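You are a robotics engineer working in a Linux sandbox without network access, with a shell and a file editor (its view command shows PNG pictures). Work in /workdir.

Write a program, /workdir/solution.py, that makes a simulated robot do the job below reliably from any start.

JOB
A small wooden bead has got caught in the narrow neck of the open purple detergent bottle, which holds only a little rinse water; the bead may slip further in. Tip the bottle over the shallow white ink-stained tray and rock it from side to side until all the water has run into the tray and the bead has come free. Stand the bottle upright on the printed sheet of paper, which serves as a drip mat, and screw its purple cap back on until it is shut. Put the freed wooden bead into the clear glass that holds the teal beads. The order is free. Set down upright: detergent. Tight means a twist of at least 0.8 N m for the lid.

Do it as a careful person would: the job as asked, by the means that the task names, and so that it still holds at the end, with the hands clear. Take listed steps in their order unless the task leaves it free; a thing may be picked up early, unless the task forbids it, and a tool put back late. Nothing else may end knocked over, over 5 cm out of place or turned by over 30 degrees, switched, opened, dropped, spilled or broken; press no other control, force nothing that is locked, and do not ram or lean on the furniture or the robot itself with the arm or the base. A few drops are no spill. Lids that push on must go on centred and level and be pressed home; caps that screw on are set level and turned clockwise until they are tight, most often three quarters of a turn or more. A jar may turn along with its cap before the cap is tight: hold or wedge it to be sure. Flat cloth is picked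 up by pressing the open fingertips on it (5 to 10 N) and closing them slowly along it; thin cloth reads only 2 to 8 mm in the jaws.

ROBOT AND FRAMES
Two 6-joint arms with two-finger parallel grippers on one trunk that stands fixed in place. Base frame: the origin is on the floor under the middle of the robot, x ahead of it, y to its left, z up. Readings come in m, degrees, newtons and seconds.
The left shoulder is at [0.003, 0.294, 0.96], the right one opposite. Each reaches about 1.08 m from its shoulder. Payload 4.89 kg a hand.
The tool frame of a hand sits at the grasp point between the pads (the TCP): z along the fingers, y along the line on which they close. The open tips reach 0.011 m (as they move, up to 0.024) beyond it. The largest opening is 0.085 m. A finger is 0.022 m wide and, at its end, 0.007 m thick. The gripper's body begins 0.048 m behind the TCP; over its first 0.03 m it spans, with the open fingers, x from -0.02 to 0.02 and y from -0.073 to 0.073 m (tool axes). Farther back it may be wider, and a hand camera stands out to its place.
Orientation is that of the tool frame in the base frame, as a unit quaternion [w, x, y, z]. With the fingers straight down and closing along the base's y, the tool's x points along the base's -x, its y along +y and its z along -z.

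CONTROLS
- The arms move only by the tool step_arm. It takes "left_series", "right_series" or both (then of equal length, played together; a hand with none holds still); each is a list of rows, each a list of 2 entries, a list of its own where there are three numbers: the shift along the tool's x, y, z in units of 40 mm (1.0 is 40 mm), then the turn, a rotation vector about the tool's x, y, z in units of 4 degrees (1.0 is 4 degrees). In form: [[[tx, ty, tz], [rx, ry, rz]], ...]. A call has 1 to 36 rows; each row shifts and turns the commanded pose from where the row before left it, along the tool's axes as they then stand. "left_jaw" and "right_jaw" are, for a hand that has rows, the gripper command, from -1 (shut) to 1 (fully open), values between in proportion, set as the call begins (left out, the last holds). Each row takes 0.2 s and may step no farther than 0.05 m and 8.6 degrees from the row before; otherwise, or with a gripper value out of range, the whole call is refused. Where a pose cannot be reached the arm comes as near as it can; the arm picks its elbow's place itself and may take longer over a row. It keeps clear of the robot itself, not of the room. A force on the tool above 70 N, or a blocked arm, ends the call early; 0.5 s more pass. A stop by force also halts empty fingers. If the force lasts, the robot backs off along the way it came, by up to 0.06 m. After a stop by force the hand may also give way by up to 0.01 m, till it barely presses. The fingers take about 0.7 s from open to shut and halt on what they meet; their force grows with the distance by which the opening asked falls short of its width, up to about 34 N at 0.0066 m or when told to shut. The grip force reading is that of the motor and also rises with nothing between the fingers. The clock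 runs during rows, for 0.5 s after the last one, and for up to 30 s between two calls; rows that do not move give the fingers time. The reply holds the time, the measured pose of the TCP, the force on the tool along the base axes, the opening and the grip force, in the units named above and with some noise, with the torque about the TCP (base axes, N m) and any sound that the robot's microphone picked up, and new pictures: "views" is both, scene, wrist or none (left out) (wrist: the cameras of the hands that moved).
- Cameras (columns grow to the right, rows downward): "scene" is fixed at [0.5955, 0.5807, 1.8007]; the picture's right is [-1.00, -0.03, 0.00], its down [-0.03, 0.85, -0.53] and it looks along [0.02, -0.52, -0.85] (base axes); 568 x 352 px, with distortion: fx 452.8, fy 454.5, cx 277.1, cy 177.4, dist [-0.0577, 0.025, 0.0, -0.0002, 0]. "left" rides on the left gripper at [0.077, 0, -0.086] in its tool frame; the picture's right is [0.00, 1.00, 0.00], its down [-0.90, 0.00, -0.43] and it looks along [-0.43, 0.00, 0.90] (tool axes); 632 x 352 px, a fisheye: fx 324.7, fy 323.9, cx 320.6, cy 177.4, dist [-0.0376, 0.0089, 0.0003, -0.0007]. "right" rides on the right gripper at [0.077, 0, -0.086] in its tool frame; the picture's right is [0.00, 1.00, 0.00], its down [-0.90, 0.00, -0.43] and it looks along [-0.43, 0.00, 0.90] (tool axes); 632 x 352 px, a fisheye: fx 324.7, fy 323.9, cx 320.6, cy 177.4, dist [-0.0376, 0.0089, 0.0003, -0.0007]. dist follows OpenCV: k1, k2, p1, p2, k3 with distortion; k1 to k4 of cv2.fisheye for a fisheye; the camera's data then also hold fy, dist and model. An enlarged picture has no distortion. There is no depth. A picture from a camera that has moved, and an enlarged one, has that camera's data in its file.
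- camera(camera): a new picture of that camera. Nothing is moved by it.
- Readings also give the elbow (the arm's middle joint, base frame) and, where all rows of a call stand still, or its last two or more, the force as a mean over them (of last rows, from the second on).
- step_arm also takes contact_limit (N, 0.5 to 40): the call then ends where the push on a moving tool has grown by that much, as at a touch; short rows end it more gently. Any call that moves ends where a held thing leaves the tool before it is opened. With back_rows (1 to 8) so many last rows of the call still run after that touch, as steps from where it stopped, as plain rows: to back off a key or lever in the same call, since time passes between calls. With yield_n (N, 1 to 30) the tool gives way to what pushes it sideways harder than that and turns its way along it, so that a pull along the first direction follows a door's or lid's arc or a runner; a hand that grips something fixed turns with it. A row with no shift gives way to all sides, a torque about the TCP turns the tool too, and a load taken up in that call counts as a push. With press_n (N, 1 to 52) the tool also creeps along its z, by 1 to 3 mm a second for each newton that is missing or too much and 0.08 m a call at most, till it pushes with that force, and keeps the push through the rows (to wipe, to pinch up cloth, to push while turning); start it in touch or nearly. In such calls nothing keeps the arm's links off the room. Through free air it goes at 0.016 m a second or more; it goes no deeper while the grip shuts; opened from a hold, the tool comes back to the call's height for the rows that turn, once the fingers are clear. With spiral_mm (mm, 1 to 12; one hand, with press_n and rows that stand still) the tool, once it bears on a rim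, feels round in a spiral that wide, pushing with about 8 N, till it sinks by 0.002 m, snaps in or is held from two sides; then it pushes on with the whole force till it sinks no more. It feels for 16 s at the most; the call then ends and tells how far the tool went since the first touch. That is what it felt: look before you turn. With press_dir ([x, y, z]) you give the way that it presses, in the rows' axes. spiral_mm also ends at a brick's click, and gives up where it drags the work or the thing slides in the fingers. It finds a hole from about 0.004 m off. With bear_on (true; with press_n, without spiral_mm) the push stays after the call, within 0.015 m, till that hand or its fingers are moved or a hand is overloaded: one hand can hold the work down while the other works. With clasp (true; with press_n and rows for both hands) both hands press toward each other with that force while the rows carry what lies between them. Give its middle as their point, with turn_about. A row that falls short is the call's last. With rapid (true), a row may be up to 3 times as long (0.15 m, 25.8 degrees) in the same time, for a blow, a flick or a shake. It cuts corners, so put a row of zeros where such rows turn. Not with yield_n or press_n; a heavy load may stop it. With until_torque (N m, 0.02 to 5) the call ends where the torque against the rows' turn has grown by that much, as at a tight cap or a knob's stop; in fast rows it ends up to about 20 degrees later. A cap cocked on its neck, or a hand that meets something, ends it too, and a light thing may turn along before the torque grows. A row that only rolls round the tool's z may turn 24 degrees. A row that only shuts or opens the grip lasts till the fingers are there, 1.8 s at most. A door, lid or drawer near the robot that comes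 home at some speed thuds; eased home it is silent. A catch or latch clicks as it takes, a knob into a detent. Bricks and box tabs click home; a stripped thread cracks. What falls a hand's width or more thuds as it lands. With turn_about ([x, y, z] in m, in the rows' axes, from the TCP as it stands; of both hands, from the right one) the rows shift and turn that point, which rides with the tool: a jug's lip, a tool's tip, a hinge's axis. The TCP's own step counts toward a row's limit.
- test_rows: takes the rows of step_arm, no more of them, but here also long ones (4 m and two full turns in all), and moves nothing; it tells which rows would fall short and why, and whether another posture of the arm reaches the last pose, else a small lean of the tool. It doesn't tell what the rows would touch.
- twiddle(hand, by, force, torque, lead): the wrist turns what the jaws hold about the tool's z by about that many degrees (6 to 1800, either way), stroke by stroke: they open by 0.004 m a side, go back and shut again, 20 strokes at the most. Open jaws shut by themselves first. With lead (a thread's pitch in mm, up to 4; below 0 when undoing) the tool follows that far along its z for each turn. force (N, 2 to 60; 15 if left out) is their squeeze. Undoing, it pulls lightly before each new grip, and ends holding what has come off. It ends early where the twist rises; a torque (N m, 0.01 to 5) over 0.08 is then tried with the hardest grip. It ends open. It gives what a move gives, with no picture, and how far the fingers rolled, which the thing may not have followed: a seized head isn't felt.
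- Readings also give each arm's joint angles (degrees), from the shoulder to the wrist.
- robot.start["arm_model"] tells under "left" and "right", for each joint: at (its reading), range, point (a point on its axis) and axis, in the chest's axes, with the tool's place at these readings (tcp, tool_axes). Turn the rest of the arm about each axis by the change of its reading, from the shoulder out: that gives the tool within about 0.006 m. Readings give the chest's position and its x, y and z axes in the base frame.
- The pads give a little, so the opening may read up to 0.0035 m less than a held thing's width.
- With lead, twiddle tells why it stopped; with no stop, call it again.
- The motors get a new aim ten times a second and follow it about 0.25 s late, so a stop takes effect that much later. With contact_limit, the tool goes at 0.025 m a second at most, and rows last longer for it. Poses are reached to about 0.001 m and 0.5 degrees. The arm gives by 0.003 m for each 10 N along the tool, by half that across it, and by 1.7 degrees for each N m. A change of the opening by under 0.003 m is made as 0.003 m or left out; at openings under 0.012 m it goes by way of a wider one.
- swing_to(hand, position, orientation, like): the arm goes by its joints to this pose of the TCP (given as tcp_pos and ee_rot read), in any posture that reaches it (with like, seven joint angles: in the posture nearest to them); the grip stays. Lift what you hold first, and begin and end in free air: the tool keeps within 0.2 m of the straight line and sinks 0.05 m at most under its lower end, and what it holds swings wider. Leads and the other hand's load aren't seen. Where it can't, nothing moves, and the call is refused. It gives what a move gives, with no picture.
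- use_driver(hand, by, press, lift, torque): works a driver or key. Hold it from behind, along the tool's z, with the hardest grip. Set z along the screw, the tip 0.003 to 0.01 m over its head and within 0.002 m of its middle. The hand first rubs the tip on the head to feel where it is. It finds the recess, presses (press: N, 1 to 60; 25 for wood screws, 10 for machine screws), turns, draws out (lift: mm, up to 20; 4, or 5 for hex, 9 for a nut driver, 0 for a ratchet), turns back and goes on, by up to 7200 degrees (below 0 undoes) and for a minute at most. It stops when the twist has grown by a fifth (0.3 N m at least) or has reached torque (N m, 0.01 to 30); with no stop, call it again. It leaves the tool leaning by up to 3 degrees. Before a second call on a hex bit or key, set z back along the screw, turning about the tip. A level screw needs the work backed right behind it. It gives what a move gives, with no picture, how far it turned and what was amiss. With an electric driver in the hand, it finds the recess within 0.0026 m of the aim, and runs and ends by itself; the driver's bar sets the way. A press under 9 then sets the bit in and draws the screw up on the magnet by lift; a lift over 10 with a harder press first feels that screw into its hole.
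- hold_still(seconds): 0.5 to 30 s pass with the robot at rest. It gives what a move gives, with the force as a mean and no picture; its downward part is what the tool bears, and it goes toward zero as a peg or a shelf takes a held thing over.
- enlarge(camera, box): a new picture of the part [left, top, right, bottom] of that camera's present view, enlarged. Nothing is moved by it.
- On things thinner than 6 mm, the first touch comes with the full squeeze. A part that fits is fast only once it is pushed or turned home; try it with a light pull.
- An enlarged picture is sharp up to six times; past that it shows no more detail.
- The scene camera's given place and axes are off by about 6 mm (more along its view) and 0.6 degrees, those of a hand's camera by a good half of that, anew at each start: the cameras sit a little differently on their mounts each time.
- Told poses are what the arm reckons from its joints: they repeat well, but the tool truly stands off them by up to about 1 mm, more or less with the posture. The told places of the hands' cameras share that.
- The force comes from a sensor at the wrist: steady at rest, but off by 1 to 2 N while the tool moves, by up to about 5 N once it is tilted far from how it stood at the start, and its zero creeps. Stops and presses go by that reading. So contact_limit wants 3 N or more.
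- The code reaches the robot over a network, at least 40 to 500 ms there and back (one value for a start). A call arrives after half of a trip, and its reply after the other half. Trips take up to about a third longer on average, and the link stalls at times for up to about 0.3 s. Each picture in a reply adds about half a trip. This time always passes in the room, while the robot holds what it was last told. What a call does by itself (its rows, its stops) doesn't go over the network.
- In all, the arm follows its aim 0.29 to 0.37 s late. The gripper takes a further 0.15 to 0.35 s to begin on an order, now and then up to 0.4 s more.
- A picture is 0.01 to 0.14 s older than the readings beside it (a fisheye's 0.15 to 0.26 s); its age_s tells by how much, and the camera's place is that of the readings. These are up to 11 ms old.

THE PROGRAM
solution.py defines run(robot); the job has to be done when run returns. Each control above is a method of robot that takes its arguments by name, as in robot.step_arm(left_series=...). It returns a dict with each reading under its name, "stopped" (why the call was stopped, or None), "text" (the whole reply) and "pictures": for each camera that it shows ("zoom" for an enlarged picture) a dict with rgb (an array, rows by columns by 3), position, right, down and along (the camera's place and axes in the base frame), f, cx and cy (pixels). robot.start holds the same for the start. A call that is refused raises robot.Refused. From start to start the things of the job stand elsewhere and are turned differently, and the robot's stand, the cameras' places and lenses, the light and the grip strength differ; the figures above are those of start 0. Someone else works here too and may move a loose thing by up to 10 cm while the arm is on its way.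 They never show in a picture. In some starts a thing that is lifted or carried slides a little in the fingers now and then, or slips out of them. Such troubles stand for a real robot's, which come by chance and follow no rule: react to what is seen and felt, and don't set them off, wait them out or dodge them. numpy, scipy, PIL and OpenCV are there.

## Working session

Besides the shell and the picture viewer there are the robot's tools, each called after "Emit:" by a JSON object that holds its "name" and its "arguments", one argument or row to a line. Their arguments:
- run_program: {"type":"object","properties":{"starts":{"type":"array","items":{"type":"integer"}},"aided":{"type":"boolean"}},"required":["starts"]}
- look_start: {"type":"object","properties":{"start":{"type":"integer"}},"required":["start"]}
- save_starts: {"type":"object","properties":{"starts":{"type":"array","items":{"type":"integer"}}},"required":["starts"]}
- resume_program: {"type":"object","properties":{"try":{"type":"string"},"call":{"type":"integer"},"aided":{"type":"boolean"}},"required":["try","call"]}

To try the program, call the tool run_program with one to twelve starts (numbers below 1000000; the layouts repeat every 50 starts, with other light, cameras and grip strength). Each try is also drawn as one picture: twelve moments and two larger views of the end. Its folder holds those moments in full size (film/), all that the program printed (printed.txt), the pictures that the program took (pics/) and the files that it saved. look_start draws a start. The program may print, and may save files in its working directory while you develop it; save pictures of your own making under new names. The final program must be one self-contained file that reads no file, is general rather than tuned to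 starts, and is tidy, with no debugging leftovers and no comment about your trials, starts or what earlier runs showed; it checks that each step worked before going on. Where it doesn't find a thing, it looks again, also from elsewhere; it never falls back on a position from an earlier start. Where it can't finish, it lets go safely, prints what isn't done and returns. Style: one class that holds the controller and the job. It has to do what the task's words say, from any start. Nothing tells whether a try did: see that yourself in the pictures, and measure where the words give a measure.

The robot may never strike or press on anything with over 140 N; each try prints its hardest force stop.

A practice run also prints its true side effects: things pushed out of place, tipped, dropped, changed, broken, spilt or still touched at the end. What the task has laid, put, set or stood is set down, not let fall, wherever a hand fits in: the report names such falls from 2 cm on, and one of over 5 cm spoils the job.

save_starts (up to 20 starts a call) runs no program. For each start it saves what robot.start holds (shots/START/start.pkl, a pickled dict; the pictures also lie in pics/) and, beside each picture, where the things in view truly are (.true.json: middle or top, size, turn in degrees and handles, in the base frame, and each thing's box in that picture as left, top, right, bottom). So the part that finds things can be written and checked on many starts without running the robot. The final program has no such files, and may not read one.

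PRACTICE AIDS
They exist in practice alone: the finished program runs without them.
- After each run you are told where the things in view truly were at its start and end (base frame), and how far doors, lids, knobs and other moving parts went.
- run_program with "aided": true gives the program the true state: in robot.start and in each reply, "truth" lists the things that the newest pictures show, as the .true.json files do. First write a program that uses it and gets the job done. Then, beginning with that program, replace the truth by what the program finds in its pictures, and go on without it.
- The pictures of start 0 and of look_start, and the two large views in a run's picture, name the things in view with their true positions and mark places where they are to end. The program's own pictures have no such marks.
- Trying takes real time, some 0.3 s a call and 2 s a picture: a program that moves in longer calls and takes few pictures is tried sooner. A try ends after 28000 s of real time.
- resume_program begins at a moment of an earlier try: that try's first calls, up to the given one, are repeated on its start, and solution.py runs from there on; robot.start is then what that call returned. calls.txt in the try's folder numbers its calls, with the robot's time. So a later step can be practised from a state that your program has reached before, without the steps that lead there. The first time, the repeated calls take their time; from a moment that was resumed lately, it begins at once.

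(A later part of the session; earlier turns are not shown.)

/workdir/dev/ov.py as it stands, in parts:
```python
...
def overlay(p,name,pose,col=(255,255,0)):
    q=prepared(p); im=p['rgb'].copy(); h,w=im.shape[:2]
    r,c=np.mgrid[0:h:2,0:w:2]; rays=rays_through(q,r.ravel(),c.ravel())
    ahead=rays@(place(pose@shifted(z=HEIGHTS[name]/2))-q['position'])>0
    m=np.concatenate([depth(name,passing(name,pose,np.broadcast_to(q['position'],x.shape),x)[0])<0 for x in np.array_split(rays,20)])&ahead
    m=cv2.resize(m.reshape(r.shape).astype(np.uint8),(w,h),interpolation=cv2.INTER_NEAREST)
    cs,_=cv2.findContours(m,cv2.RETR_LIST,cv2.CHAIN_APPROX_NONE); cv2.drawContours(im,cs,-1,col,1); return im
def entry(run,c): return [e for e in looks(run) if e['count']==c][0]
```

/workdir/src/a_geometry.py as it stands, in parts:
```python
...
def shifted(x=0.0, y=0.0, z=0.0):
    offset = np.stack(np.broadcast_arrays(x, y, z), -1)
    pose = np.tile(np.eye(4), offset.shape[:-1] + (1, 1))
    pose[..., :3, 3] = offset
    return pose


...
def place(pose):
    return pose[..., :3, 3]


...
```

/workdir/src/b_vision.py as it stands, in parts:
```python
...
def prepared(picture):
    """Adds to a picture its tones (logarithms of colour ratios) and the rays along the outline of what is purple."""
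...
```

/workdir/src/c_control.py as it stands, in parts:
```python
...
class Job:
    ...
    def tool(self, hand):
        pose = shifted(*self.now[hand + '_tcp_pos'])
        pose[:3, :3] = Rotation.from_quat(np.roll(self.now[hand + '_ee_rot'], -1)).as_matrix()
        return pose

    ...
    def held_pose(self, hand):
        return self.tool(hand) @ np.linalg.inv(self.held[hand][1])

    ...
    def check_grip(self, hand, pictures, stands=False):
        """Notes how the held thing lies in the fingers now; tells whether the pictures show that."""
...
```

```bash
cd /workdir; sed -n 1,290p src/e_job.py
```

```text
    # ------------------------------------------------------------ taking hold and letting go

    def reach_for(self, hand, name, grip):
        """Goes to stand off a grip on a thing and looks again; tells whether the thing is still there."""
        planned = self.at[name] @ grip
        self.set_jaws(hand, OPEN)
        self.go_to_any(hand, (planned @ shifted(z=-STANDOFF))[None])
        if not self.locate(name, self.look(*sorted({hand, 'left'}))):
            return False
        shift, turn = steps_of(np.array([planned, self.at[name] @ grip]))
        return np.linalg.norm(shift) < 0.015 and np.linalg.norm(turn) < 10

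    def close_on(self, hand, name, grip, width):
        """Moves in from the standoff and grips; tells whether the fingers hold something of that width."""
        pose = self.pose_of(name)
        goal = pose @ grip
        back = goal @ shifted(z=place(np.linalg.inv(goal) @ self.tool(hand))[2])
        if not self.follow(hand, [back, goal @ shifted(z=-0.03)], 0.4) and not self.follow(
                hand, [goal], 0.15, contact_limit=8):
            self.set_jaws(hand, 0)
            if abs(self.opening(hand) - width) < 0.006:
                self.held[hand] = name, np.linalg.inv(pose) @ self.tool(hand)
                self.at.pop(name, None)
                return True
            self.set_jaws(hand, OPEN)
        self.move(hand, [back], 0.4)
        return False

    def let_go(self, hand, opening=OPEN, standoff=STANDOFF):
        """Opens the fingers and draws them back."""
        name, pose = self.held[hand][0], self.held_pose(hand)
        self.held[hand] = None
        if name != 'cap' or not self.capped:
            self.at[name] = standing(*place(pose)[:2], yaw_of(pose))
        self.set_jaws(hand, opening)
        self.move(hand, [self.tool(hand) @ shifted(z=-standoff)], 0.4)

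    def hover(self, hand):
        """Holds the thing in a hand upright just above the desk."""
        pose = self.held_pose(hand)
        self.move(hand, [standing(*place(pose)[:2], yaw_of(pose), CARRY_LIFT) @ self.held[hand][1]], 0.15)

    def set_down(self, hand):
        """Stands the bottle on the desk below the hand."""
        if hand == 'right':
            self.check_grip(hand, self.look(hand))
        self.hover(hand)
        if not self.touch_down(hand, CARRY_LIFT + 0.015):
            raise RuntimeError('the bottle did not meet the desk')
        self.let_go(hand)

    # ------------------------------------------------------------ handling the bottle

    def plan_turn(self):
        """A grip on the neck for the left hand, and a pose to carry the bottle to where the right can take it."""
        bottle = self.at['bottle']
        heading, pitch, roll = grid(np.arange(0, 360, 15), (35, 55, 70), (0, 180))
        grips = shifted(z=RIM_Z + 0.008) @ pointing(heading, pitch) @ turned('z', roll)
        able = self.approach_room('left', bottle @ grips, 'bottle') > 0.02
        grips, pitch = grips[able], pitch[able]
        spots, room = self.bottle_spots()
        turn = wrapped(yaw_of(spots) - yaw_of(bottle))
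        cost = (6 * np.linalg.norm(place(spots) - place(bottle), axis=1) + np.abs(turn) / 150
                + np.abs(joints_for('right', spots @ HANDLE_GRIP)[:, 4] + 90) / 100 + 40 * np.maximum(0.05 - room, 0))
        cost = cost[:, None] + np.abs(pitch - 55) / 40
        for share in np.linspace(0, 1, 5):
            on_way = standing(*(place(bottle) + share * (place(spots) - place(bottle))).T[:2],
                              yaw_of(bottle) + share * turn, CARRY_LIFT)
            joints = joints_for('left', on_way[:, None] @ grips)
            cost[~(allowed(joints, 6) & (joints[..., 2] > 18 + 12 * share))] = np.inf
        lifted = shifted(z=CARRY_LIFT)
        for index in np.argsort(cost, axis=None)[:200]:
            spot, grip = np.unravel_index(index, cost.shape)
            if np.isfinite(cost[spot, grip]) and self.approach_room(
                    'left', (spots[spot] @ grips[grip])[None], 'bottle', things={'bottle': spots[spot]}) > 0.02:
                if self.carry_route('left', grips[grip], lifted @ bottle, lifted @ spots[spot],
                                    opening=NECK_WIDTH) is not None:
                    return grips[grip], spots[spot]
        raise RuntimeError("no way to bring the bottle's handle into reach")

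    def turn_bottle(self):
        """The left hand takes the bottle by its neck and stands it with the handle toward the right hand."""
        if self.held['left']:
            raise RuntimeError("the bottle's handle is out of reach")
        self.park('right')
        grip, spot = self.plan_turn()
        if self.reach_for('left', 'bottle', grip) and self.close_on('left', 'bottle', grip, NECK_WIDTH):
            self.hover('left')
            path = self.carry_route('left', self.held['left'][1], self.held_pose('left'), shifted(z=CARRY_LIFT) @ spot)
            if path is not None:
                self.move('left', path, 0.5)
            self.set_down('left')

    def grip_handle(self):
        """The right hand takes the bottle by its handle where it was last seen; tells whether that worked."""
        if (self.approach_room('right', (self.at['bottle'] @ HANDLE_GRIP)[None], 'bottle') < 0.012
                or not self.reach_for('right', 'bottle', HANDLE_GRIP)
                or not self.close_on('right', 'bottle', HANDLE_GRIP, HANDLE_WIDTH)):
            return False
        pictures = self.look('left', 'right')
        self.check_grip('right', pictures, stands=True)
        self.look_round(pictures[:1])
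        return True

    def take_handle(self):
        """Finds the bottle, turns its handle into reach if need be, and takes it while the left camera looks on."""
        for _ in range(8):
            way = joints_for('right', self.at['bottle'] @ HANDLE_GRIP @ shifted(z=np.array([0, -STANDOFF])))
            self.look_round(self.search('bottle', 0.36, 70, other=np.vstack([way[allowed(way)], self.joints('right')])))
            if self.approach_room('right', (self.at['bottle'] @ HANDLE_GRIP)[None], 'bottle', other=()) < 0.015:
                self.turn_bottle()
            elif self.grip_handle():
                return
        raise RuntimeError('could not take the bottle by its handle')

    def lift_bottle(self):
        self.hover('right')
        self.check_grip('right', self.look('right'))
        self.hover('right')

    def carry_to_any(self, spots):
        """The right hand carries the bottle to the first spot that it has a way to; tells whether there was one."""
        for spot in spots:
            path = self.carry_route('right', self.held['right'][1], self.held_pose('right'),
                                    shifted(z=CARRY_LIFT) @ spot, other=())
            if path is not None:
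                if self.room('right', path[::4], spare=0).min() < min(0.02, self.room('right', path[::4], spare=0, other=()).min()):
                    self.view('desk', place(spot), 0.5, 55, joints_for('right', path[::6]))
                self.move('right', path, 0.5)
                return True
        return False

    def stand_bottle(self, *needs):
        """The right hand stands the bottle on a free spot of the desk that meets as many of the needs as it can."""
        spots, room = self.bottle_spots()
        cost = (2 * np.linalg.norm(place(spots) - place(self.held_pose('right')), axis=1) + 40 * np.maximum(0.05 - room, 0)
                + np.abs(joints_for('right', spots @ HANDLE_GRIP)[:, 4] + 90) / 100)
        if self.can_cap in needs:
            cost += np.maximum(45 - np.nan_to_num(joints_for('left', spots @ ABOVE_NECK)[:, 2]), 0) / 20
        for count in range(len(needs), -1, -1):
            if self.carry_to_any(spot for spot in spots[np.argsort(cost)] if all(need(spot) for need in reversed(needs[:count]))):
                self.set_down('right')
                self.park('right')
                return
        raise RuntimeError('no free place to stand the bottle')

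    # ------------------------------------------------------------ emptying the bottle

    def tipped(self, course, roll, swing, height):
        """Tool poses with the bottle rolled over by roll and swung about its spout, which is at height over the tray.

        course is the tray's middle, the hand's heading, the side that it rolls to, and how far it points down.
        """
        middle, heading, side, pitch = course
        roll, swing = np.broadcast_arrays(roll, swing)
        lean = np.interp(roll, (0, 70, 115, 155), (0, pitch, pitch, 10))
        bottle = turned('z', heading + 180 + swing) @ turned('y', -lean) @ turned('x', side * roll) @ shifted(z=-SPOUT_Z)
        spout = middle - np.interp(roll, (105, 140), (0.02, 0))[:, None] * bottle[:, :2, 2]
        return shifted(*spout.T, DESK_Z + height) @ bottle @ self.held['right'][1]

    def spout_heights(self, course):
        """For each of the rolls, the least height of the spout that keeps the hand and the bottle off the things."""
        skin = apply(np.linalg.inv(self.held['right'][1]), SKINS['bottle'])
        balls = np.concatenate([LINK_BALLS[3], finger_balls(HANDLE_WIDTH), np.pad(skin, ((0, 0), (0, 1)))])
        heights = np.zeros(len(ROLLS))
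        for swing in (0, -ROCK_SWING, ROCK_SWING):
            centres = apply(self.tipped(course, ROLLS, swing * (ROLLS > BEAD_ROLL - 6), 0), balls[:, :3])
            for name in ('desk', 'furniture', 'tray', 'glass', 'cap'):
                margin = 0.016 if name in ('desk', 'tray') else 0.02
                lift = lift_over(BLOCKS[name], apply(np.linalg.inv(self.at[name]), centres), balls[:, 3] + margin)
                heights = np.maximum(heights, lift.max(1))
        for index in range(len(ROLLS) - 2, -1, -1):
            heights[index] = max(heights[index], heights[index + 1] - 0.012)
        for index in range(1, len(ROLLS)):
            heights[index] = max(heights[index], heights[index - 1] - 0.03)
        return heights + np.interp(ROLLS, (50, 90), (0.02, 0))

    def pour_poses(self, course, roll, swing=0.0):
        return self.tipped(course, roll, swing, np.interp(roll, ROLLS, self.spout_heights(course)))

    def plan_pour(self):
        """The course that pours from lowest over the tray, and the path to its start."""
        options, middle, grip = [], place(self.at['tray'])[:2], self.held['right'][1]
        for heading, side, pitch in zip(*grid(np.arange(-30, 120, 10), (-1, 1), (3, 12, 25, 40))):
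            course = middle, heading, side, pitch
            if not allowed(joints_for('right', self.tipped(course, ROLLS[15:], 0, 0.08))).all():
                continue
            rocked = self.pour_poses(course, *grid((BEAD_ROLL, POUR_ROLL - 10), (-ROCK_SWING, ROCK_SWING)))
            room = min(self.room_along('right', self.pour_poses(course, ROLLS), 8, other=()).min(),
                       self.room('right', rocked, other=()).min())
            if room > 0.012:
                lengthwise = abs(np.sin(np.radians(heading - yaw_of(self.at['tray']))))
                height = np.interp((103, 103, 135, 150), ROLLS, self.spout_heights(course)).mean()
                options.append((height - 0.008 * lengthwise, len(options), course))
        for _, _, course in sorted(options)[:12]:
            start = self.pour_poses(course, [0.0])[0] @ np.linalg.inv(grip)
            path = self.carry_route('right', grip, self.held_pose('right'), start, other=())
            if path is not None:
                return course, path
        raise RuntimeError('no room to tip the bottle over the tray')

    def tip(self, course, roll, pace):
        """Rolls the bottle on from where it is."""
        rolls = np.linspace(0, POUR_ROLL, 168)
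        alike = (self.tipped(course, rolls, 0, 0)[:, :3, :3] * self.tool('right')[:3, :3]).sum((1, 2))
        self.move('right', self.pour_poses(course, np.linspace(rolls[alike.argmax()], roll, 24)), pace)

    def check_aim(self, course):
        """Makes sure that the tray is still in its place, and that the bottle has not slid too far to go on."""
        pictures, held = self.look('left', 'right'), self.held['right']
        if self.has_moved('tray', pictures[:1]):
            raise RuntimeError('the tray has been moved')
        seen = self.check_grip('right', pictures[1:])
        slide = apply(HANDLE_GRIP @ np.linalg.inv(self.held['right'][1]), SKINS['bottle']) - SKINS['bottle']
        if (not seen or np.linalg.norm(slide, axis=1).mean() > 0.03
                or self.room_along('right', self.pour_poses(course, ROLLS), 0).min() < 0):
            self.held['right'] = held       # so that the hand goes back the way it came
            raise RuntimeError('the bottle has slid in the fingers')

    def pour(self):
        """Tips the held bottle over the tray and rocks it, first for the bead and then for the water."""
        course, path = self.plan_pour()
        poses = np.concatenate([path[::8], self.pour_poses(course, np.linspace(0, POUR_ROLL, 6))])
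        self.view('tray', place(self.at['tray']), 0.42, 60, joints_for('right', poses),
                  joints_for('right', self.pour_poses(course, (70, BEAD_ROLL))))
        self.check_aim(course)
        self.move('right', path, 0.5)
        wave, swell = np.sin(np.linspace(0, 4 * np.pi, 49)), np.sin(np.linspace(0, 2 * np.pi, 49)) ** 2
        try:
            for roll, pace in ((70, 0.6), (90, 0.4), (BEAD_ROLL, 0.2), (126, 0.2), (145, 0.2), (POUR_ROLL, 0.2)):
                self.check_aim(course)
                self.tip(course, roll, pace)
                if roll == BEAD_ROLL:
                    self.move('right', self.pour_poses(course, BEAD_ROLL, ROCK_SWING * wave), 0.5)
            self.move('right', self.pour_poses(course, POUR_ROLL - 25 * swell, ROCK_SWING * wave), 0.7)
        finally:
            if self.holds('right'):
                self.tip(course, 0, 0.8)
                self.check_grip('right', self.look('right'))

    def empty_bottle(self):
        self.search('tray', 0.35, 75)
        self.take_handle()
        self.lift_bottle()
        self.pour()
        self.stand_bottle(self.can_fetch_cap, self.can_cap)
        self.at.setdefault('bead', self.at['tray'])
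        self.search('bead', 0.25, 85)

    # ------------------------------------------------------------ capping

    def can_fetch_cap(self, spot):
        """Whether, with the bottle at spot, the left hand can get at the cap and the right one at the handle."""
        world = {'things': {'bottle': spot}, 'other': ()}
        return (self.approach_room('right', (spot @ HANDLE_GRIP)[None], 'bottle', **world) > 0.018
                and (self.approach_room('left', self.at['cap'] @ CAP_GRIPS, 'cap', **world) > 0.02).sum() >= 4)

    def can_cap(self, spot):
        """Whether the left hand can work from above on a bottle that the right hand holds at spot."""
        world = {'things': {'bottle': spot}, 'other': joints_for('right', spot @ HANDLE_GRIP)[None]}
        return (allowed(world['other']) and joints_for('left', spot @ ABOVE_NECK)[2] > 22 and np.sort(
            self.room('left', spot @ shifted(z=RIM_Z) @ CAP_GRIPS, ('bottle', 'cap'), OPEN, (), **world))[2] > 0.012)

    def make_sure(self, *needs):
        """Stands the bottle elsewhere unless its place meets the first of the needs."""
        if not needs[0](self.at['bottle']):
            self.take_handle()
            self.lift_bottle()
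            self.stand_bottle(*needs)

    def take_cap(self):
        for _ in range(6):
            self.search('cap', 0.3, 80)
            room = self.approach_room('left', self.at['cap'] @ CAP_GRIPS, 'cap')
            roll = np.abs(joints_for('left', self.at['cap'] @ CAP_GRIPS)[:, 5] - self.joints('left')[5])
            grip = CAP_GRIPS[np.argmax(np.where(room > 0, np.minimum(room, 0.04) - roll / 1e4, -1))]
            if room.max() > 0.008 and self.reach_for('left', 'cap', grip) and self.close_on('left', 'cap', grip, 2 * CAP_R):
                self.move('left', [shifted(z=STANDOFF) @ self.tool('left')], 0.4)
                return
        raise RuntimeError('could not pick up the cap')

    def wound_back(self, height, grip):
        """The left tool's pose with the cap level at height on the bottle's axis, and its last joint wound back."""
        cap = standing(*place(self.pose_of('bottle') @ shifted(z=RIM_Z))[:2], 0, height)
        return cap @ turned('z', WOUND_BACK - joints_for('left', cap @ grip)[5]) @ grip

    def cap_height(self):
        return place(self.held_pose('left'))[2] - DESK_Z

    def lift_cap_off(self):
```

```bash
cd /workdir; sed -n 290,550p src/e_job.py; cat src/z_dev.py
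```

```text
    def lift_cap_off(self):
        self.move('left', [shifted(z=SPOUT_Z + 0.025 - self.cap_height()) @ self.tool('left')], 0.3, contact_limit=15)
        self.capped = False

    def bring_cap(self):
        """The left hand brings the cap over the neck, and the right one takes the handle."""
        if self.can_cap(self.at['bottle']):
            self.go_to_any('left', self.wound_back(SPOUT_Z + 0.025, self.held['left'][1])[None])
            if self.grip_handle():
                return
        self.make_sure(self.can_cap)
        self.take_handle()
        self.go_to_any('left', self.wound_back(SPOUT_Z + 0.025, self.held['left'][1])[None])

    def seat_cap(self):
        """Sets the cap on the neck, down to the thread."""
        for _ in range(4):
            pictures = self.look('left', 'right')
            self.check_grip('left', pictures[:1])
            self.check_grip('right', pictures, stands=True)
            self.move('left', [self.wound_back(SPOUT_Z + above, self.held['left'][1]) for above in (0.025, 0.008)], 0.2)
            self.touch_down('left', 0.05)
            if self.cap_height() > RIM_Z + 0.008:
                self.play('left', [STILL] * 10, press_n=8, spiral_mm=7)
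            if abs(self.cap_height() - RIM_Z) < 0.008 and self.holds('left'):
                self.capped = True
                return
            self.lift_cap_off()
        raise RuntimeError('the cap did not go on the neck')

    def regrip_cap(self):
        """Takes hold of the cap on the neck."""
        grip = np.linalg.inv(self.pose_of('cap')) @ self.wound_back(CAP_SHUT_Z, CAP_GRIPS[0])
        self.set_jaws('left', OPEN)
        self.go_to_any('left', (self.pose_of('cap') @ grip @ shifted(z=-0.06))[None])
        if not self.close_on('left', 'cap', grip, 2 * CAP_R):
            self.capped = False
            raise RuntimeError('the cap is not on the neck')

    def turn_cap(self):
        """Turns the cap clockwise as far as the wrist goes; tells whether it has become tight."""
        self.play('left', [STILL] * 2)
        idle, axis = self.now['left_moment'][2], place(np.linalg.inv(self.held['left'][1])).tolist()
        self.play('left', [[[0, 0, 0], [0, 0, 2.5]]] * int((self.joints('left')[5] + WOUND_BACK) / 10),
                  press_n=8, until_torque=0.3, turn_about=axis)
        while self.now['left_moment'][2] - idle < TIGHT and self.joints('left')[5] > -WOUND_BACK and self.holds('left'):
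            self.play('left', [[[0, 0, 0], [0, 0, 0.75]], STILL], turn_about=axis)
        return self.now['left_moment'][2] - idle >= TIGHT

    def cap_bottle(self):
        fresh = not self.capped
        if fresh:
            self.search('cap', 0.3, 80)
            self.make_sure(self.can_fetch_cap, self.can_cap)
            self.take_cap()
            self.bring_cap()
            self.seat_cap()
        else:
            self.make_sure(self.can_cap)
            self.take_handle()
        for stroke in range(3):
            if not self.held['left']:
                self.regrip_cap()
            tight, turn = self.turn_cap(), WOUND_BACK - self.joints('left')[5]
            if tight and fresh and stroke == 0 and turn < 150:
                self.move('left', self.held_pose('left') @ turned('z', np.linspace(0, turn, 24)) @ self.held['left'][1])
                self.lift_cap_off()
                raise RuntimeError('the cap was cocked on the neck')
            self.let_go('left', standoff=0.06)
            if tight:
                return
        raise RuntimeError('the cap did not get tight')

    # ------------------------------------------------------------ the paper

    def overhang(self, poses):
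        """How far the foot of the bottle reaches over the paper's edge; negative where it lies within."""
        return (np.abs(apply(np.linalg.inv(self.at['paper']) @ poses, SKINS['bottle'])[..., :2]) - PAPER_HALF).max((-1, -2))

    def carry_to_paper(self):
        x, y, yaw = grid(np.arange(-0.04, 0.05, 0.02), np.arange(-0.04, 0.05, 0.02), np.arange(140, 280, 10))
        spots = standing(*place(self.at['paper'] @ shifted(x, y)).T[:2], yaw)
        free = np.minimum(self.approach_room('right', spots @ HANDLE_GRIP, 'bottle', other=()),
                          self.room_around('right', apply(spots, SKINS['bottle']), 0, ('bottle', 'desk'), other=()).min(1))
        cost = (30 * np.hypot(x, y) + 30 * self.overhang(spots)
                + np.maximum(35 - joints_for('right', spots @ HANDLE_GRIP)[:, 2], 0) / 20)
        if not self.carry_to_any(spots[free > 0.02][np.argsort(cost[free > 0.02])][:12]):
            raise RuntimeError('no way to the paper')

    def stand_on_paper(self):
        if not self.held['right']:
            self.take_handle()
        self.look_round(self.search('paper', 0.55, 50))
        self.lift_bottle()
        self.carry_to_paper()
        if self.has_moved('paper', self.look('left')):
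            self.carry_to_paper()
        self.set_down('right')
        pictures = self.look('left', 'right')
        self.has_moved('paper', pictures[:1])
        if not self.locate('bottle', pictures) or self.overhang(self.at['bottle']) > 0.01:
            raise RuntimeError('the bottle does not stand on the paper')
        self.park('right')

    # ------------------------------------------------------------ the bead

    def over_foot(self, poses):
        """How high the fingertips are above what the bead lies on."""
        return apply(poses, FINGERTIPS)[..., 2].min(-1) - place(self.at['bead'])[2] + BEAD_R

    def bead_grips(self):
        """Tool poses round the bead, and their costs: best from straight above, centred, and far from the tray's wall."""
        heading, pitch, aside = grid(np.arange(0, 360, 10), (90, 70, 110, 45), (0, -0.005, 0.005))
        poses = self.at['bead'] @ pointing(heading, pitch) @ shifted(aside, 0, -0.016)
        lift = np.maximum(0.002 - self.over_foot(poses), 0)
        poses = shifted(z=lift) @ poses
        outside = beside(BLOCKS['tray'], apply(np.linalg.inv(self.at['tray']) @ poses, FINGERTIPS))[..., 0]
        wall = (-outside if self.inside('tray', self.at['bead']) else outside).min(1)
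        cost = 400 * (np.maximum(0.014 - wall, 0) + lift) + 120 * np.abs(aside) + np.abs(pitch - 90) / 15
        clear = self.approach_room('left', poses, 'tray', BEAD_OPENING, 0.05) > 0.008
        return poses[clear], cost[clear]

    def pinch_bead(self):
        """Shuts the fingers on the bead, as low as they can get; tells whether they hold it."""
        poses, cost = self.bead_grips()
        grip = np.linalg.inv(self.at['bead']) @ poses[self.go_to_any('left', poses @ shifted(z=-0.05), cost)]
        if not self.locate('bead', self.look('left'), 0.02):
            return False
        self.move('left', shifted(z=np.array([0.03, 0.016])) @ self.at['bead'] @ grip, 0.3)
        self.touch_down('left', 0.027, 3)
        self.move('left', [shifted(z=0.004 if self.over_foot(self.tool('left')) < 0.002 else 0.0013) @ self.tool('left')], 0.2)
        self.set_jaws('left', 0)
        return self.holds('left')

    def take_bead(self):
        """Picks the bead up; tells False if it lies in the glass already."""
        for _ in range(8):
            self.set_jaws('left', BEAD_OPENING)
            pictures = self.search('bead', 0.25, 85)
            self.locate('tray', pictures)
            self.has_moved('glass', pictures)
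            if self.inside('glass', self.at['bead']):
                return False
            if self.pinch_bead():
                if self.over_foot(self.tool('left')) < 0.0065:
                    self.held['left'] = 'bead', np.linalg.inv(self.at['bead']) @ self.tool('left')
                    self.move('left', [shifted(z=0.04) @ self.tool('left')], 0.3)
                    return True
                # The tray's rim has stopped the fingers, which hold the bead only by its top: move it away from there.
                away = (place(self.at['tray']) - place(self.at['bead'])) * (1, 1, 0)
                away *= 0.6 if self.inside('tray', self.at['bead']) else -0.4
                self.follow('left', shifted(*np.outer((0, 1), away).T[:2], 0.0015) @ self.tool('left'), 0.2)
            self.set_jaws('left', BEAD_OPENING)
            self.move('left', [shifted(z=0.04) @ self.tool('left')], 0.3)
        raise RuntimeError('could not pick up the bead')

    def move_bead(self):
        self.search('glass', 0.3, 80)
        if not self.take_bead():
            return
        for _ in range(3):
            planned = self.at['glass']
            poses = planned @ shifted(z=GLASS_H + 0.05) @ pointing(np.arange(0, 360, 15), 90)
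            room = np.minimum(self.room('left', poses), self.room('left', poses @ shifted(z=0.07), ('glass',)))
            self.go_to_any('left', poses[room > 0.015])
            if not self.locate('glass', self.look('left')):
                self.search('glass', 0.3, 80)
            elif np.linalg.norm(place(self.at['glass']) - place(planned)) < 0.02:
                break
        else:
            raise RuntimeError('could not get over the glass')
        pose = self.tool('left')
        pose[:2, 3] = place(self.at['glass'])[:2]
        self.move('left', [pose, pose @ shifted(z=0.04)], 0.3)
        self.touch_down('left', 0.06, 3)
        self.move('left', [shifted(z=0.003) @ self.tool('left')], 0.2)
        if not self.holds('left') or place(self.held_pose('left'))[2] > DESK_Z + GLASS_H - 0.02:
            raise RuntimeError('the bead did not get down into the glass')
        self.let_go('left', 0.025, 0.12)
        if self.locate('bead', self.look('left')) and not self.inside('glass', self.at['bead']):
            raise RuntimeError('the bead lies beside the glass')

    # ------------------------------------------------------------ the whole job

    def survey(self):
        """Finds the desk, and on it the things that the arms have to mind."""
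        x, y, yaw = grid(np.arange(-0.15, 0.25, 0.02), np.arange(-0.15, 0.2, 0.02), np.arange(-8, 9, 2))
        corners = standing(0.27, 0.295, -45) @ shifted(x, y) @ turned('z', yaw)
        for aside in (0, 15, -15):
            for hand in ('right', 'left'):
                pose = shifted(*place(SURVEY[hand])) @ turned('z', aside) @ shifted(*-place(SURVEY[hand])) @ SURVEY[hand]
                self.call('swing_to', hand=hand, position=place(pose).tolist(),
                          orientation=np.roll(Rotation.from_matrix(pose[:3, :3]).as_quat(), 1).tolist(),
                          like=np.insert(joints_for(hand, pose), 2, 0).tolist())
            pictures = self.look('left', 'right')
            desk, score = match('desk', pictures[:1], corners, 0.02)
            if score > 0.6:
                self.at['desk'] = self.at['furniture'] = desk
                break
        else:
            raise RuntimeError('the desk is nowhere to be seen')
        for name, count in (('bottle', 2), ('cap', 2), ('tray', 1), ('glass', 1)):
            self.locate(name, pictures[:count], ANYWHERE)
        for name in ('bottle', 'cap', 'tray', 'glass'):
            if name not in self.at:
                self.search(name, 0.45, 70)

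    def put_aside(self):
        """Lays the cap on a free place of the desk, or the bead into the tray."""
        name, grip = self.held['left']
        if name == 'bead':
            spots = self.at['tray'] @ shifted(z=TRAY_FLOOR + BEAD_R) @ turned('z', np.arange(0, 360, 30))
        else:
            along, depth, yaw = grid(np.arange(0.12, 0.7, 0.04), np.arange(0.1, 0.34, 0.04), np.arange(0, 360, 60))
            spots = self.at['desk'] @ shifted(along, depth) @ turned('z', yaw)
        poses = shifted(z=0.04) @ spots @ grip
        room = self.room('left', poses, ('desk', 'tray') if name == 'bead' else ('desk',), OPEN)
        self.go_to_any('left', poses[room > 0.03], -40 * np.minimum(room[room > 0.03], 0.08))
        self.touch_down('left', 0.06, 3)
        self.let_go('left', BEAD_OPENING if name == 'bead' else OPEN)

    def clear_hands(self):
        """Sets down what the hands hold, and takes them out of the way."""
        for hand in ('left', 'right'):
            if self.held[hand] and (not self.holds(hand) or self.held[hand][0] == 'cap' and self.capped):
                self.let_go(hand, standoff=0.06)
            elif self.held[hand] and self.held[hand][0] != 'bottle':
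                self.put_aside()
            elif self.held[hand] and place(self.held_pose(hand))[2] < DESK_Z + 0.004:
                self.let_go(hand)
            elif self.held[hand]:
                self.set_down(hand) if hand == 'left' else self.stand_bottle()
        for hand in ('left', 'right'):
            self.park(hand)

    def run(self):
        steps = [(self.survey, 'finding the things'), (self.empty_bottle, 'emptying the bottle into the tray'),
                 (self.cap_bottle, 'screwing the cap on'), (self.stand_on_paper, 'standing the bottle on the paper'),
                 (self.move_bead, 'putting the bead into the glass'), (self.clear_hands, 'taking the hands away')]
        failures = 0
        while steps and failures < 5:
            try:
                if failures:
                    self.clear_hands()
                steps[0][0]()
                steps, failures = steps[1:], 0
            except RuntimeError as trouble:
                print(f'Trouble in {steps[0][1]}: {trouble}.')
                failures += 1
        if steps:
            with contextlib.suppress(RuntimeError):
                self.clear_hands()
            print('Not done:', '; '.join(text for _, text in steps) + '.')


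def run(robot):
    Job(robot).run()


# ---- development only: logs estimates against the truth (aided runs) and keeps pictures
class Dev(Job):
    NAMES = {'laundry detergent': 'bottle', 'mixing tray': 'tray', 'paper sheet': 'paper', 'wooden bead': 'bead',
             'bead jar': 'glass', 'lid': 'cap'}
    count = 0

    def __init__(self, robot):
        super().__init__(robot)
        self.true, self.seen, self.log, self.lines, self.trace = {}, {}, [], [], []

    def say(self, *a):
        self.lines.append(' '.join(map(str, (f'[{self.count} {self.now["t"]:.0f}s]', *a))))

    def call(self, control, **arguments):
        import inspect
        self.count += 1
        reply = super().call(control, **arguments)
        where = '/'.join(f.function for f in inspect.stack(0)[1:9][::-1] if f.function not in ('run', 'call', 'play', 'follow', 'move') and hasattr(Job, f.function))
        self.trace.append({'count': self.count, 'where': where, 'args': {k: v for k, v in arguments.items() if 'series' not in k}, 'now': {k: v for k, v in reply.items() if k != 'pictures'}})
        extra = [l[:130] for l in reply.get('text', '').split('\n') if l and not l.startswith(('left_', 'right_', 'chest', 't:', 'taken', 'left joints', 'right joints', 'stops so far', 'the left tool went', 'the right tool went')) and 'of its own' not in l and 'grew by the' not in l and 'as much as was asked' not in l]
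        if extra:
            self.say('TEXT', where[-40:], extra)
        for thing in reply.get('truth') or []:
            name = self.NAMES.get(thing['name'])
            if name:
                self.true[name] = thing
            if name in (None, 'bead') and not (name and self.held['left'] and self.held['left'][0] == 'bead'):
                continue
            hand = ([k for k, h in self.held.items() if h and h[0] == name] + [None])[0]
            p = place(np.linalg.inv(self.tool(hand)) @ shifted(*thing['centre'])) if hand else np.array(thing['centre'])
            old = self.seen.get(name)
            if not old or old[0] != hand or np.linalg.norm(p - old[1]) > 0.005:
                if old and old[0] == hand and not (name == 'cap' and self.capped) and abs(self.now['left_moment'][2]) < 0.3:
                    self.say('MOVED', name, hand, ((p - old[1]) * 1000).round(), 'tilt', thing.get('tilt'), where[-40:])
                self.seen[name] = (hand, p)
        return reply

    def look(self, *hands):
        pictures = super().look(*hands)
        self.log.append({'count': self.count, 'true': dict(self.true), 'at': dict(self.at), 'held': dict(self.held), 'capped': self.capped, 'mounts': dict(self.mounts),
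                         'shots': {h: {k: p[k] for k in ('rgb', 'position', 'right', 'down', 'along', 'f', 'fy', 'cx', 'cy', 'dist', 'model')} for h, p in zip(hands, pictures)},
                         'now': {k: v for k, v in self.now.items() if k not in ('pictures', 'truth')}})
        return pictures

    def error(self, name, pose):
        if name not in self.true or pose is None:
            return None
        middle = place(pose @ shifted(z={'bottle': 0.1415, 'cap': 0.02}.get(name, 0)))
        d = (middle - self.true[name]['centre']) * 1000
        if name in ('tray', 'glass', 'paper'):
            d[2] = 0
        return d

    def sighting(self, name, pictures, reach):
        pose, score = super().sighting(name, pictures, reach)
        d = self.error(name, pose)
        off = None if d is None else np.linalg.norm(d)
        turn = wrapped(yaw_of(pose) - self.true[name]['yaw']) if name == 'bottle' and d is not None else 0
        self.log[-1].setdefault('sightings', []).append((name, reach, score, d, turn, pose))
        if reach > 0.001 and score > SEARCHES[name][2] and off is not None and (off > {'paper': 15, 'bead': 5}.get(name, 9) or abs(turn) > 6):
            self.say('OFF', name, d.round(), round(turn), round(score, 2))
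        return pose, score

    def locate(self, name, pictures, reach=NEARBY):
        found = super().locate(name, pictures, reach)
        if not found:
            self.say('MISS', name, round(self.log[-1]['sightings'][-1][2], 2))
        return found

    def has_moved(self, name, pictures):
        old = self.at[name]
        moved = super().has_moved(name, pictures)
        if moved:
            self.say('has_moved', name, ((place(self.at[name]) - place(old)) * 1000).round())
        return moved

    def check_grip(self, hand, pictures, stands=False):
        seen = super().check_grip(hand, pictures, stands)
        name = self.held[hand][0]
        d = self.error(name, self.held_pose(hand))
        self.log[-1].setdefault('grips', []).append((hand, name, d, self.held[hand][1]))
        if not seen or (d is not None and np.linalg.norm(d) > 7):
            self.say('GRIP', hand, name, '' if seen else 'kept', None if d is None else d.round())
        return seen

    def turn_cap(self):
        done = super().turn_cap()
        self.say('tight', done, round(self.joints('left')[5]), self.now['left_moment'][2], round(self.cap_height(), 4), 'spirals', sum('spiral_mm' in t['args'] for t in self.trace))
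        return done

    def pinch_bead(self):
        holds = super().pinch_bead()
        self.say('pinch', holds, (1000 * place(np.linalg.inv(self.at['tray']) @ self.at['bead'])).round()[:2], 'over', round(1000 * self.over_foot(self.tool('left')), 1), 'w', self.opening('left'), 'pitch', round(np.degrees(np.arcsin(-self.tool('left')[2, 2]))))
        return holds

    def clear_hands(self):
        self.say('clear_hands')
        super().clear_hands()

    def run(self):
        import pickle
        try:
            super().run()
        except Exception as error:
            import traceback
            print('CRASH', repr(error)[:80])
            self.say(traceback.format_exc())
        finally:
            pickle.dump(self.log, open('looks.pkl', 'wb'))
            pickle.dump(self.trace, open('trace.pkl', 'wb'))
            open('dev.txt', 'w').write('\n'.join(self.lines) + '\n')


def run(robot):
    Dev(robot).run()
```

```bash
cd /workdir; mkdir -p dev/backup; cp /tmp/b_vision_030.py /tmp/c_control_030.py dev/backup/; diff /tmp/b_vision_030.py src/b_vision.py; diff /tmp/c_control_030.py src/c_control.py; cat dev/gev.py; cat dev/gset.py
```

```text
125a126,129
> import os
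> DARK_WEIGHT = float(os.environ.get('DW', 0))
> 
> 
195c199
<         weighted = change.T * counts / (1 + (miss / width) ** 2) ** 2 / (4 * width) ** 2
---
>         weighted = change.T * np.where(counts, 1, DARK_WEIGHT) / (1 + (miss / width) ** 2) ** 2 / (4 * width) ** 2
200c204,205
<     return pose, (np.abs(miss[counts]) < 0.003).sum() / max(counts.sum(), 30)
---
>     grazes = np.abs(miss) < 0.003
>     return pose, grazes.sum() / max((counts | grazes).sum(), 0.6 * len(miss), 30)
205,206c210,211
<     outline = outline_near(name, guesses[0], pictures, others, 0.1, 50)
<     distances = [(np.minimum(np.abs(miss[counts]), 0.012).sum() + 0.012) / (counts.sum() + 1)
---
>     outline = outline_near(name, guesses[0], pictures, others, 0.2, 50)
>     distances = [np.minimum(np.abs(miss), np.where(counts, 0.012, 0.008)).sum()
225c230
<     outline = outline_near(name, guesses[0], pictures, others, 0.04, 200)
---
>     outline = outline_near(name, guesses[0], pictures, others, 0.04 if tool is None else 0.15, 200)
227c232
<     outline = outline_near(name, pose, pictures, others, 0.025, 400)
---
>     outline = outline_near(name, pose, pictures, others, 0.025 if tool is None else 0.15, 400)
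292,294c292,294
<         if score < 0.55 and hand == 'right':
<             x, z, pitch, twist = grid((0, -0.015, 0.015, -0.03, 0.03), (0, -0.012), (0, -12, 12), (0, -15, 15, -30, 30, -45, 45))
<             slid = tool @ shifted(x, 0, z) @ turned('y', pitch) @ turned('x', twist) @ np.linalg.inv(grip)
---
>         if score < float(os.environ.get('TH', 0.55)) and hand == 'right':
>             pitch, along, twist = grid(np.arange(-36, 37, 12), np.arange(-0.045, 0.05, 0.015), np.arange(-45, 46, 15))
>             slid = tool @ turned('y', pitch) @ shifted(along) @ turned('x', twist) @ np.linalg.inv(HANDLE_GRIP)
import sys,time
from st import *
from multiprocessing import Pool
S=pickle.load(open('gset.pkl','rb'))
def errs(pose,t):
    c=place(pose@shifted(z=.1415))-t['centre']; h=place(pose@shifted(.066,0,.157))-t['handles'][0]
    return 1000*np.linalg.norm(c),1000*np.linalg.norm(h),abs(np.degrees(np.arccos(np.clip(pose[2,2],-1,1)))-t['tilt'])
def one(a):
    i,both=a; run,w,e=S[i]
    j=Job(types.SimpleNamespace(start=e['now'])); j.at=dict(e['at']); j.held=dict(e['held']); j.capped=e['capped']
    P=[prepared(p) for h,p in e['shots'].items() if both or h=='right']; t=time.time()
    before=errs(j.held_pose('right'),e['true']['bottle'])
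    seen=j.check_grip('right',P)
    return (seen,*errs(j.held_pose("right"),e["true"]["bottle"]),before[0],time.time()-t,fit_purple("bottle",P,[j.held_pose("right")],j.other_purple("bottle"),j.tool("right"))[1])
if __name__=='__main__':
    both=len(sys.argv)>1 and sys.argv[1]=='both'; idx=[i for i in range(len(S)) if not both or len(S[i][2]['shots'])==2][::int(sys.argv[2]) if len(sys.argv)>2 else 1]
    with Pool(2) as p: R=np.array(p.map(one,[(i,both) for i in idx],8),float)
    print(len(R),'unseen',(R[:,0]==0).sum(),'centre',np.percentile(R[:,1],[50,90,97,100]).round(1),'handle',np.percentile(R[:,2],[50,90,97,100]).round(1),'tilt',np.percentile(R[:,3],[50,90,97,100]).round(1),"sec",R[:,5].mean().round(2),"score",np.percentile(R[:,6],[0,3,10,50,90]).round(2))
    for k in np.argsort(-R[:,1])[:12]: print(S[idx[k]][0][:3],S[idx[k]][0][9:],S[idx[k]][2]['count'],R[k,:5].round().astype(int),R[k,6].round(2),end=' | ')
    print('\nunseen',[(S[idx[k]][0],S[idx[k]][2]['count']) for k in np.flatnonzero(R[:,0]==0)])
"""collects the in-hand looks of the right hand"""
from st import *
import os
S=[]
for d in sorted(glob.glob('/workdir/runs/0[23]*')):
    if not os.path.exists(d+'/looks.pkl') or not os.path.exists(d+'/trace.pkl'): continue
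    run=os.path.basename(d); T={t['count']:t for t in pickle.load(open(d+'/trace.pkl','rb'))}
    for e in looks(run):
        w=T[e['count']]['where']
        if any(g[0]=='right' for g in e.get('grips',[])) and 'seat_cap' not in w and 'grip_handle' not in w and not w.endswith(('take_handle/look/look','take_handle/look')):
            if any(x['name']=='laundry detergent' for x in T[e['count']]['now'].get('truth') or []): S.append((run,w,e))
pickle.dump(S,open('gset.pkl','wb')); print(len(S))
```

```bash
cd /workdir/dev; cat st.py ov.py; export OMP_NUM_THREADS=1 OPENBLAS_NUM_THREADS=1; TH=0.45 python3 gev.py
```

```text
"""rebuild a Job from a logged look"""
import pickle,glob,numpy as np,types
src=''.join(open('/workdir/src/'+f).read() for f in ('a_geometry.py','b_vision.py','c_control.py','e_job.py'))
G={}; exec(compile(src,'sol','exec'),G); globals().update({k:v for k,v in G.items() if not k.startswith('__')})
np.set_printoptions(suppress=True,precision=3,linewidth=190)
def looks(run): return pickle.load(open(f'/workdir/runs/{run}/looks.pkl','rb'))
def job(run,count=None):
    L=looks(run); e=L[-1] if count is None else [e for e in L if e['count']==count][0]
    j=Job(types.SimpleNamespace(start=e['now'])); j.at=dict(e['at']); j.held=dict(e['held']); j.capped=e['capped']; j.mounts=e['mounts']
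    for h,n,d,g in e.get('grips',[]): j.held[h]=(n,g)
    return j,e
from lk import *
def overlay(p,name,pose,col=(255,255,0)):
    q=prepared(p); im=p['rgb'].copy(); h,w=im.shape[:2]
    r,c=np.mgrid[0:h:2,0:w:2]; rays=rays_through(q,r.ravel(),c.ravel())
    ahead=rays@(place(pose@shifted(z=HEIGHTS[name]/2))-q['position'])>0
    m=np.concatenate([depth(name,passing(name,pose,np.broadcast_to(q['position'],x.shape),x)[0])<0 for x in np.array_split(rays,20)])&ahead
    m=cv2.resize(m.reshape(r.shape).astype(np.uint8),(w,h),interpolation=cv2.INTER_NEAREST)
    cs,_=cv2.findContours(m,cv2.RETR_LIST,cv2.CHAIN_APPROX_NONE); cv2.drawContours(im,cs,-1,col,1); return im
def entry(run,c): return [e for e in looks(run) if e['count']==c][0]
386 unseen 3 centre [  3.    6.5  21.7 144.7] handle [ 4.6  7.  17.8 61.1] tilt [ 0.8  2.5  5.3 41.6] sec 0.31 score [0.1  0.49 0.56 0.63 0.71]
030 21 44 [  1 145  61  25  69] 0.68 | 023 1 72 [  1 113  51  42  19] 0.64 | 024 1 35 [  1 110  46  38  17] 0.54 | 023 27 136 [ 1 87 48 15 45] 0.51 | 024 27 53 [ 1 73 37 13 48] 0.46 | 030 21 41 [ 0 70 33 28 70] 0.12 | 030 21 46 [ 0 70 35 26 70] 0.15 | 024 35 44 [ 1 67 27  5 29] 0.57 | 024 7 48 [ 0 60 13  1 60] 0.1 | 024 38 44 [ 1 34 26  1 38] 0.52 | 024 1 45 [ 1 22 25  4 51] 0.66 | 024 37 47 [ 1 22 24  4 45] 0.61 | 
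unseen [('024_start7', 48), ('030_start21', 41), ('030_start21', 46)]
```

```bash
cd /workdir/dev; cat > g5.py <<'EOF'
from ov import *
from st import *
import sys
ims=[]
for run,c in [('030_start21',44),('023_start1',72),('024_start1',35),('023_start27',136),('030_start21',41),('024_start7',48)]:
    e=entry(run,c); j=Job(types.SimpleNamespace(start=e['now'])); j.at=dict(e['at']); j.held=dict(e['held']); j.capped=e['capped']
    p=e['shots']['right']; P=[prepared(p)]
    old=j.held_pose('right'); j.check_grip('right',P)
    im=overlay(p,'bottle',j.held_pose('right'))
    t=e['true']['bottle']; T=j.tool('right')
    print(run,c,'true centre in tool',place(np.linalg.inv(T)@shifted(*t['centre'])),'handle',place(np.linalg.inv(T)@shifted(*t['handles'][0])),'fit',place(np.linalg.inv(T)@j.held_pose('right')@shifted(z=.1415)),'down',T[2,:3]*-1, e['now']['right_grip_width'])
    ims.append(im)
cv2.imwrite('/tmp/o.png',np.vstack([np.hstack(ims[i:i+2]) for i in (0,2,4)])[...,::-1])
EOF
TH=0.45 python3 g5.py
```

```text
030_start21 44 true centre in tool [-0.069  0.014  0.060] handle [-0.029  0.000  0.004] fit [ 0.050 -0.051  0.009] down [-0.318 -0.902  0.293] 0.0244
023_start1 72 true centre in tool [-0.027  0.004  0.055] handle [-0.012  0.001 -0.013] fit [ 0.060 -0.050  0.006] down [-0.996  0.004  0.092] 0.0258
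024_start1 35 true centre in tool [-0.026 -0.000  0.053] handle [-0.007 -0.000 -0.015] fit [0.060 0.051 0.006] down [-0.996 -0.004  0.091] 0.0241
023_start27 136 true centre in tool [-0.016  0.048  0.029] handle [-0.011  0.001 -0.023] fit [0.069 0.035 0.017] down [0.336 0.870 0.361] 0.0235
030_start21 41 true centre in tool [-0.075  0.005  0.055] handle [-0.030  0.000  0.002] fit [-0.007  0.000  0.070] down [-0.996 -0.009  0.092] 0.024
024_start7 48 true centre in tool [-0.014  0.053  0.018] handle [ 0.005  0.000 -0.025] fit [-0.012  0.004  0.054] down [0.012 0.985 0.170] 0.0223
```

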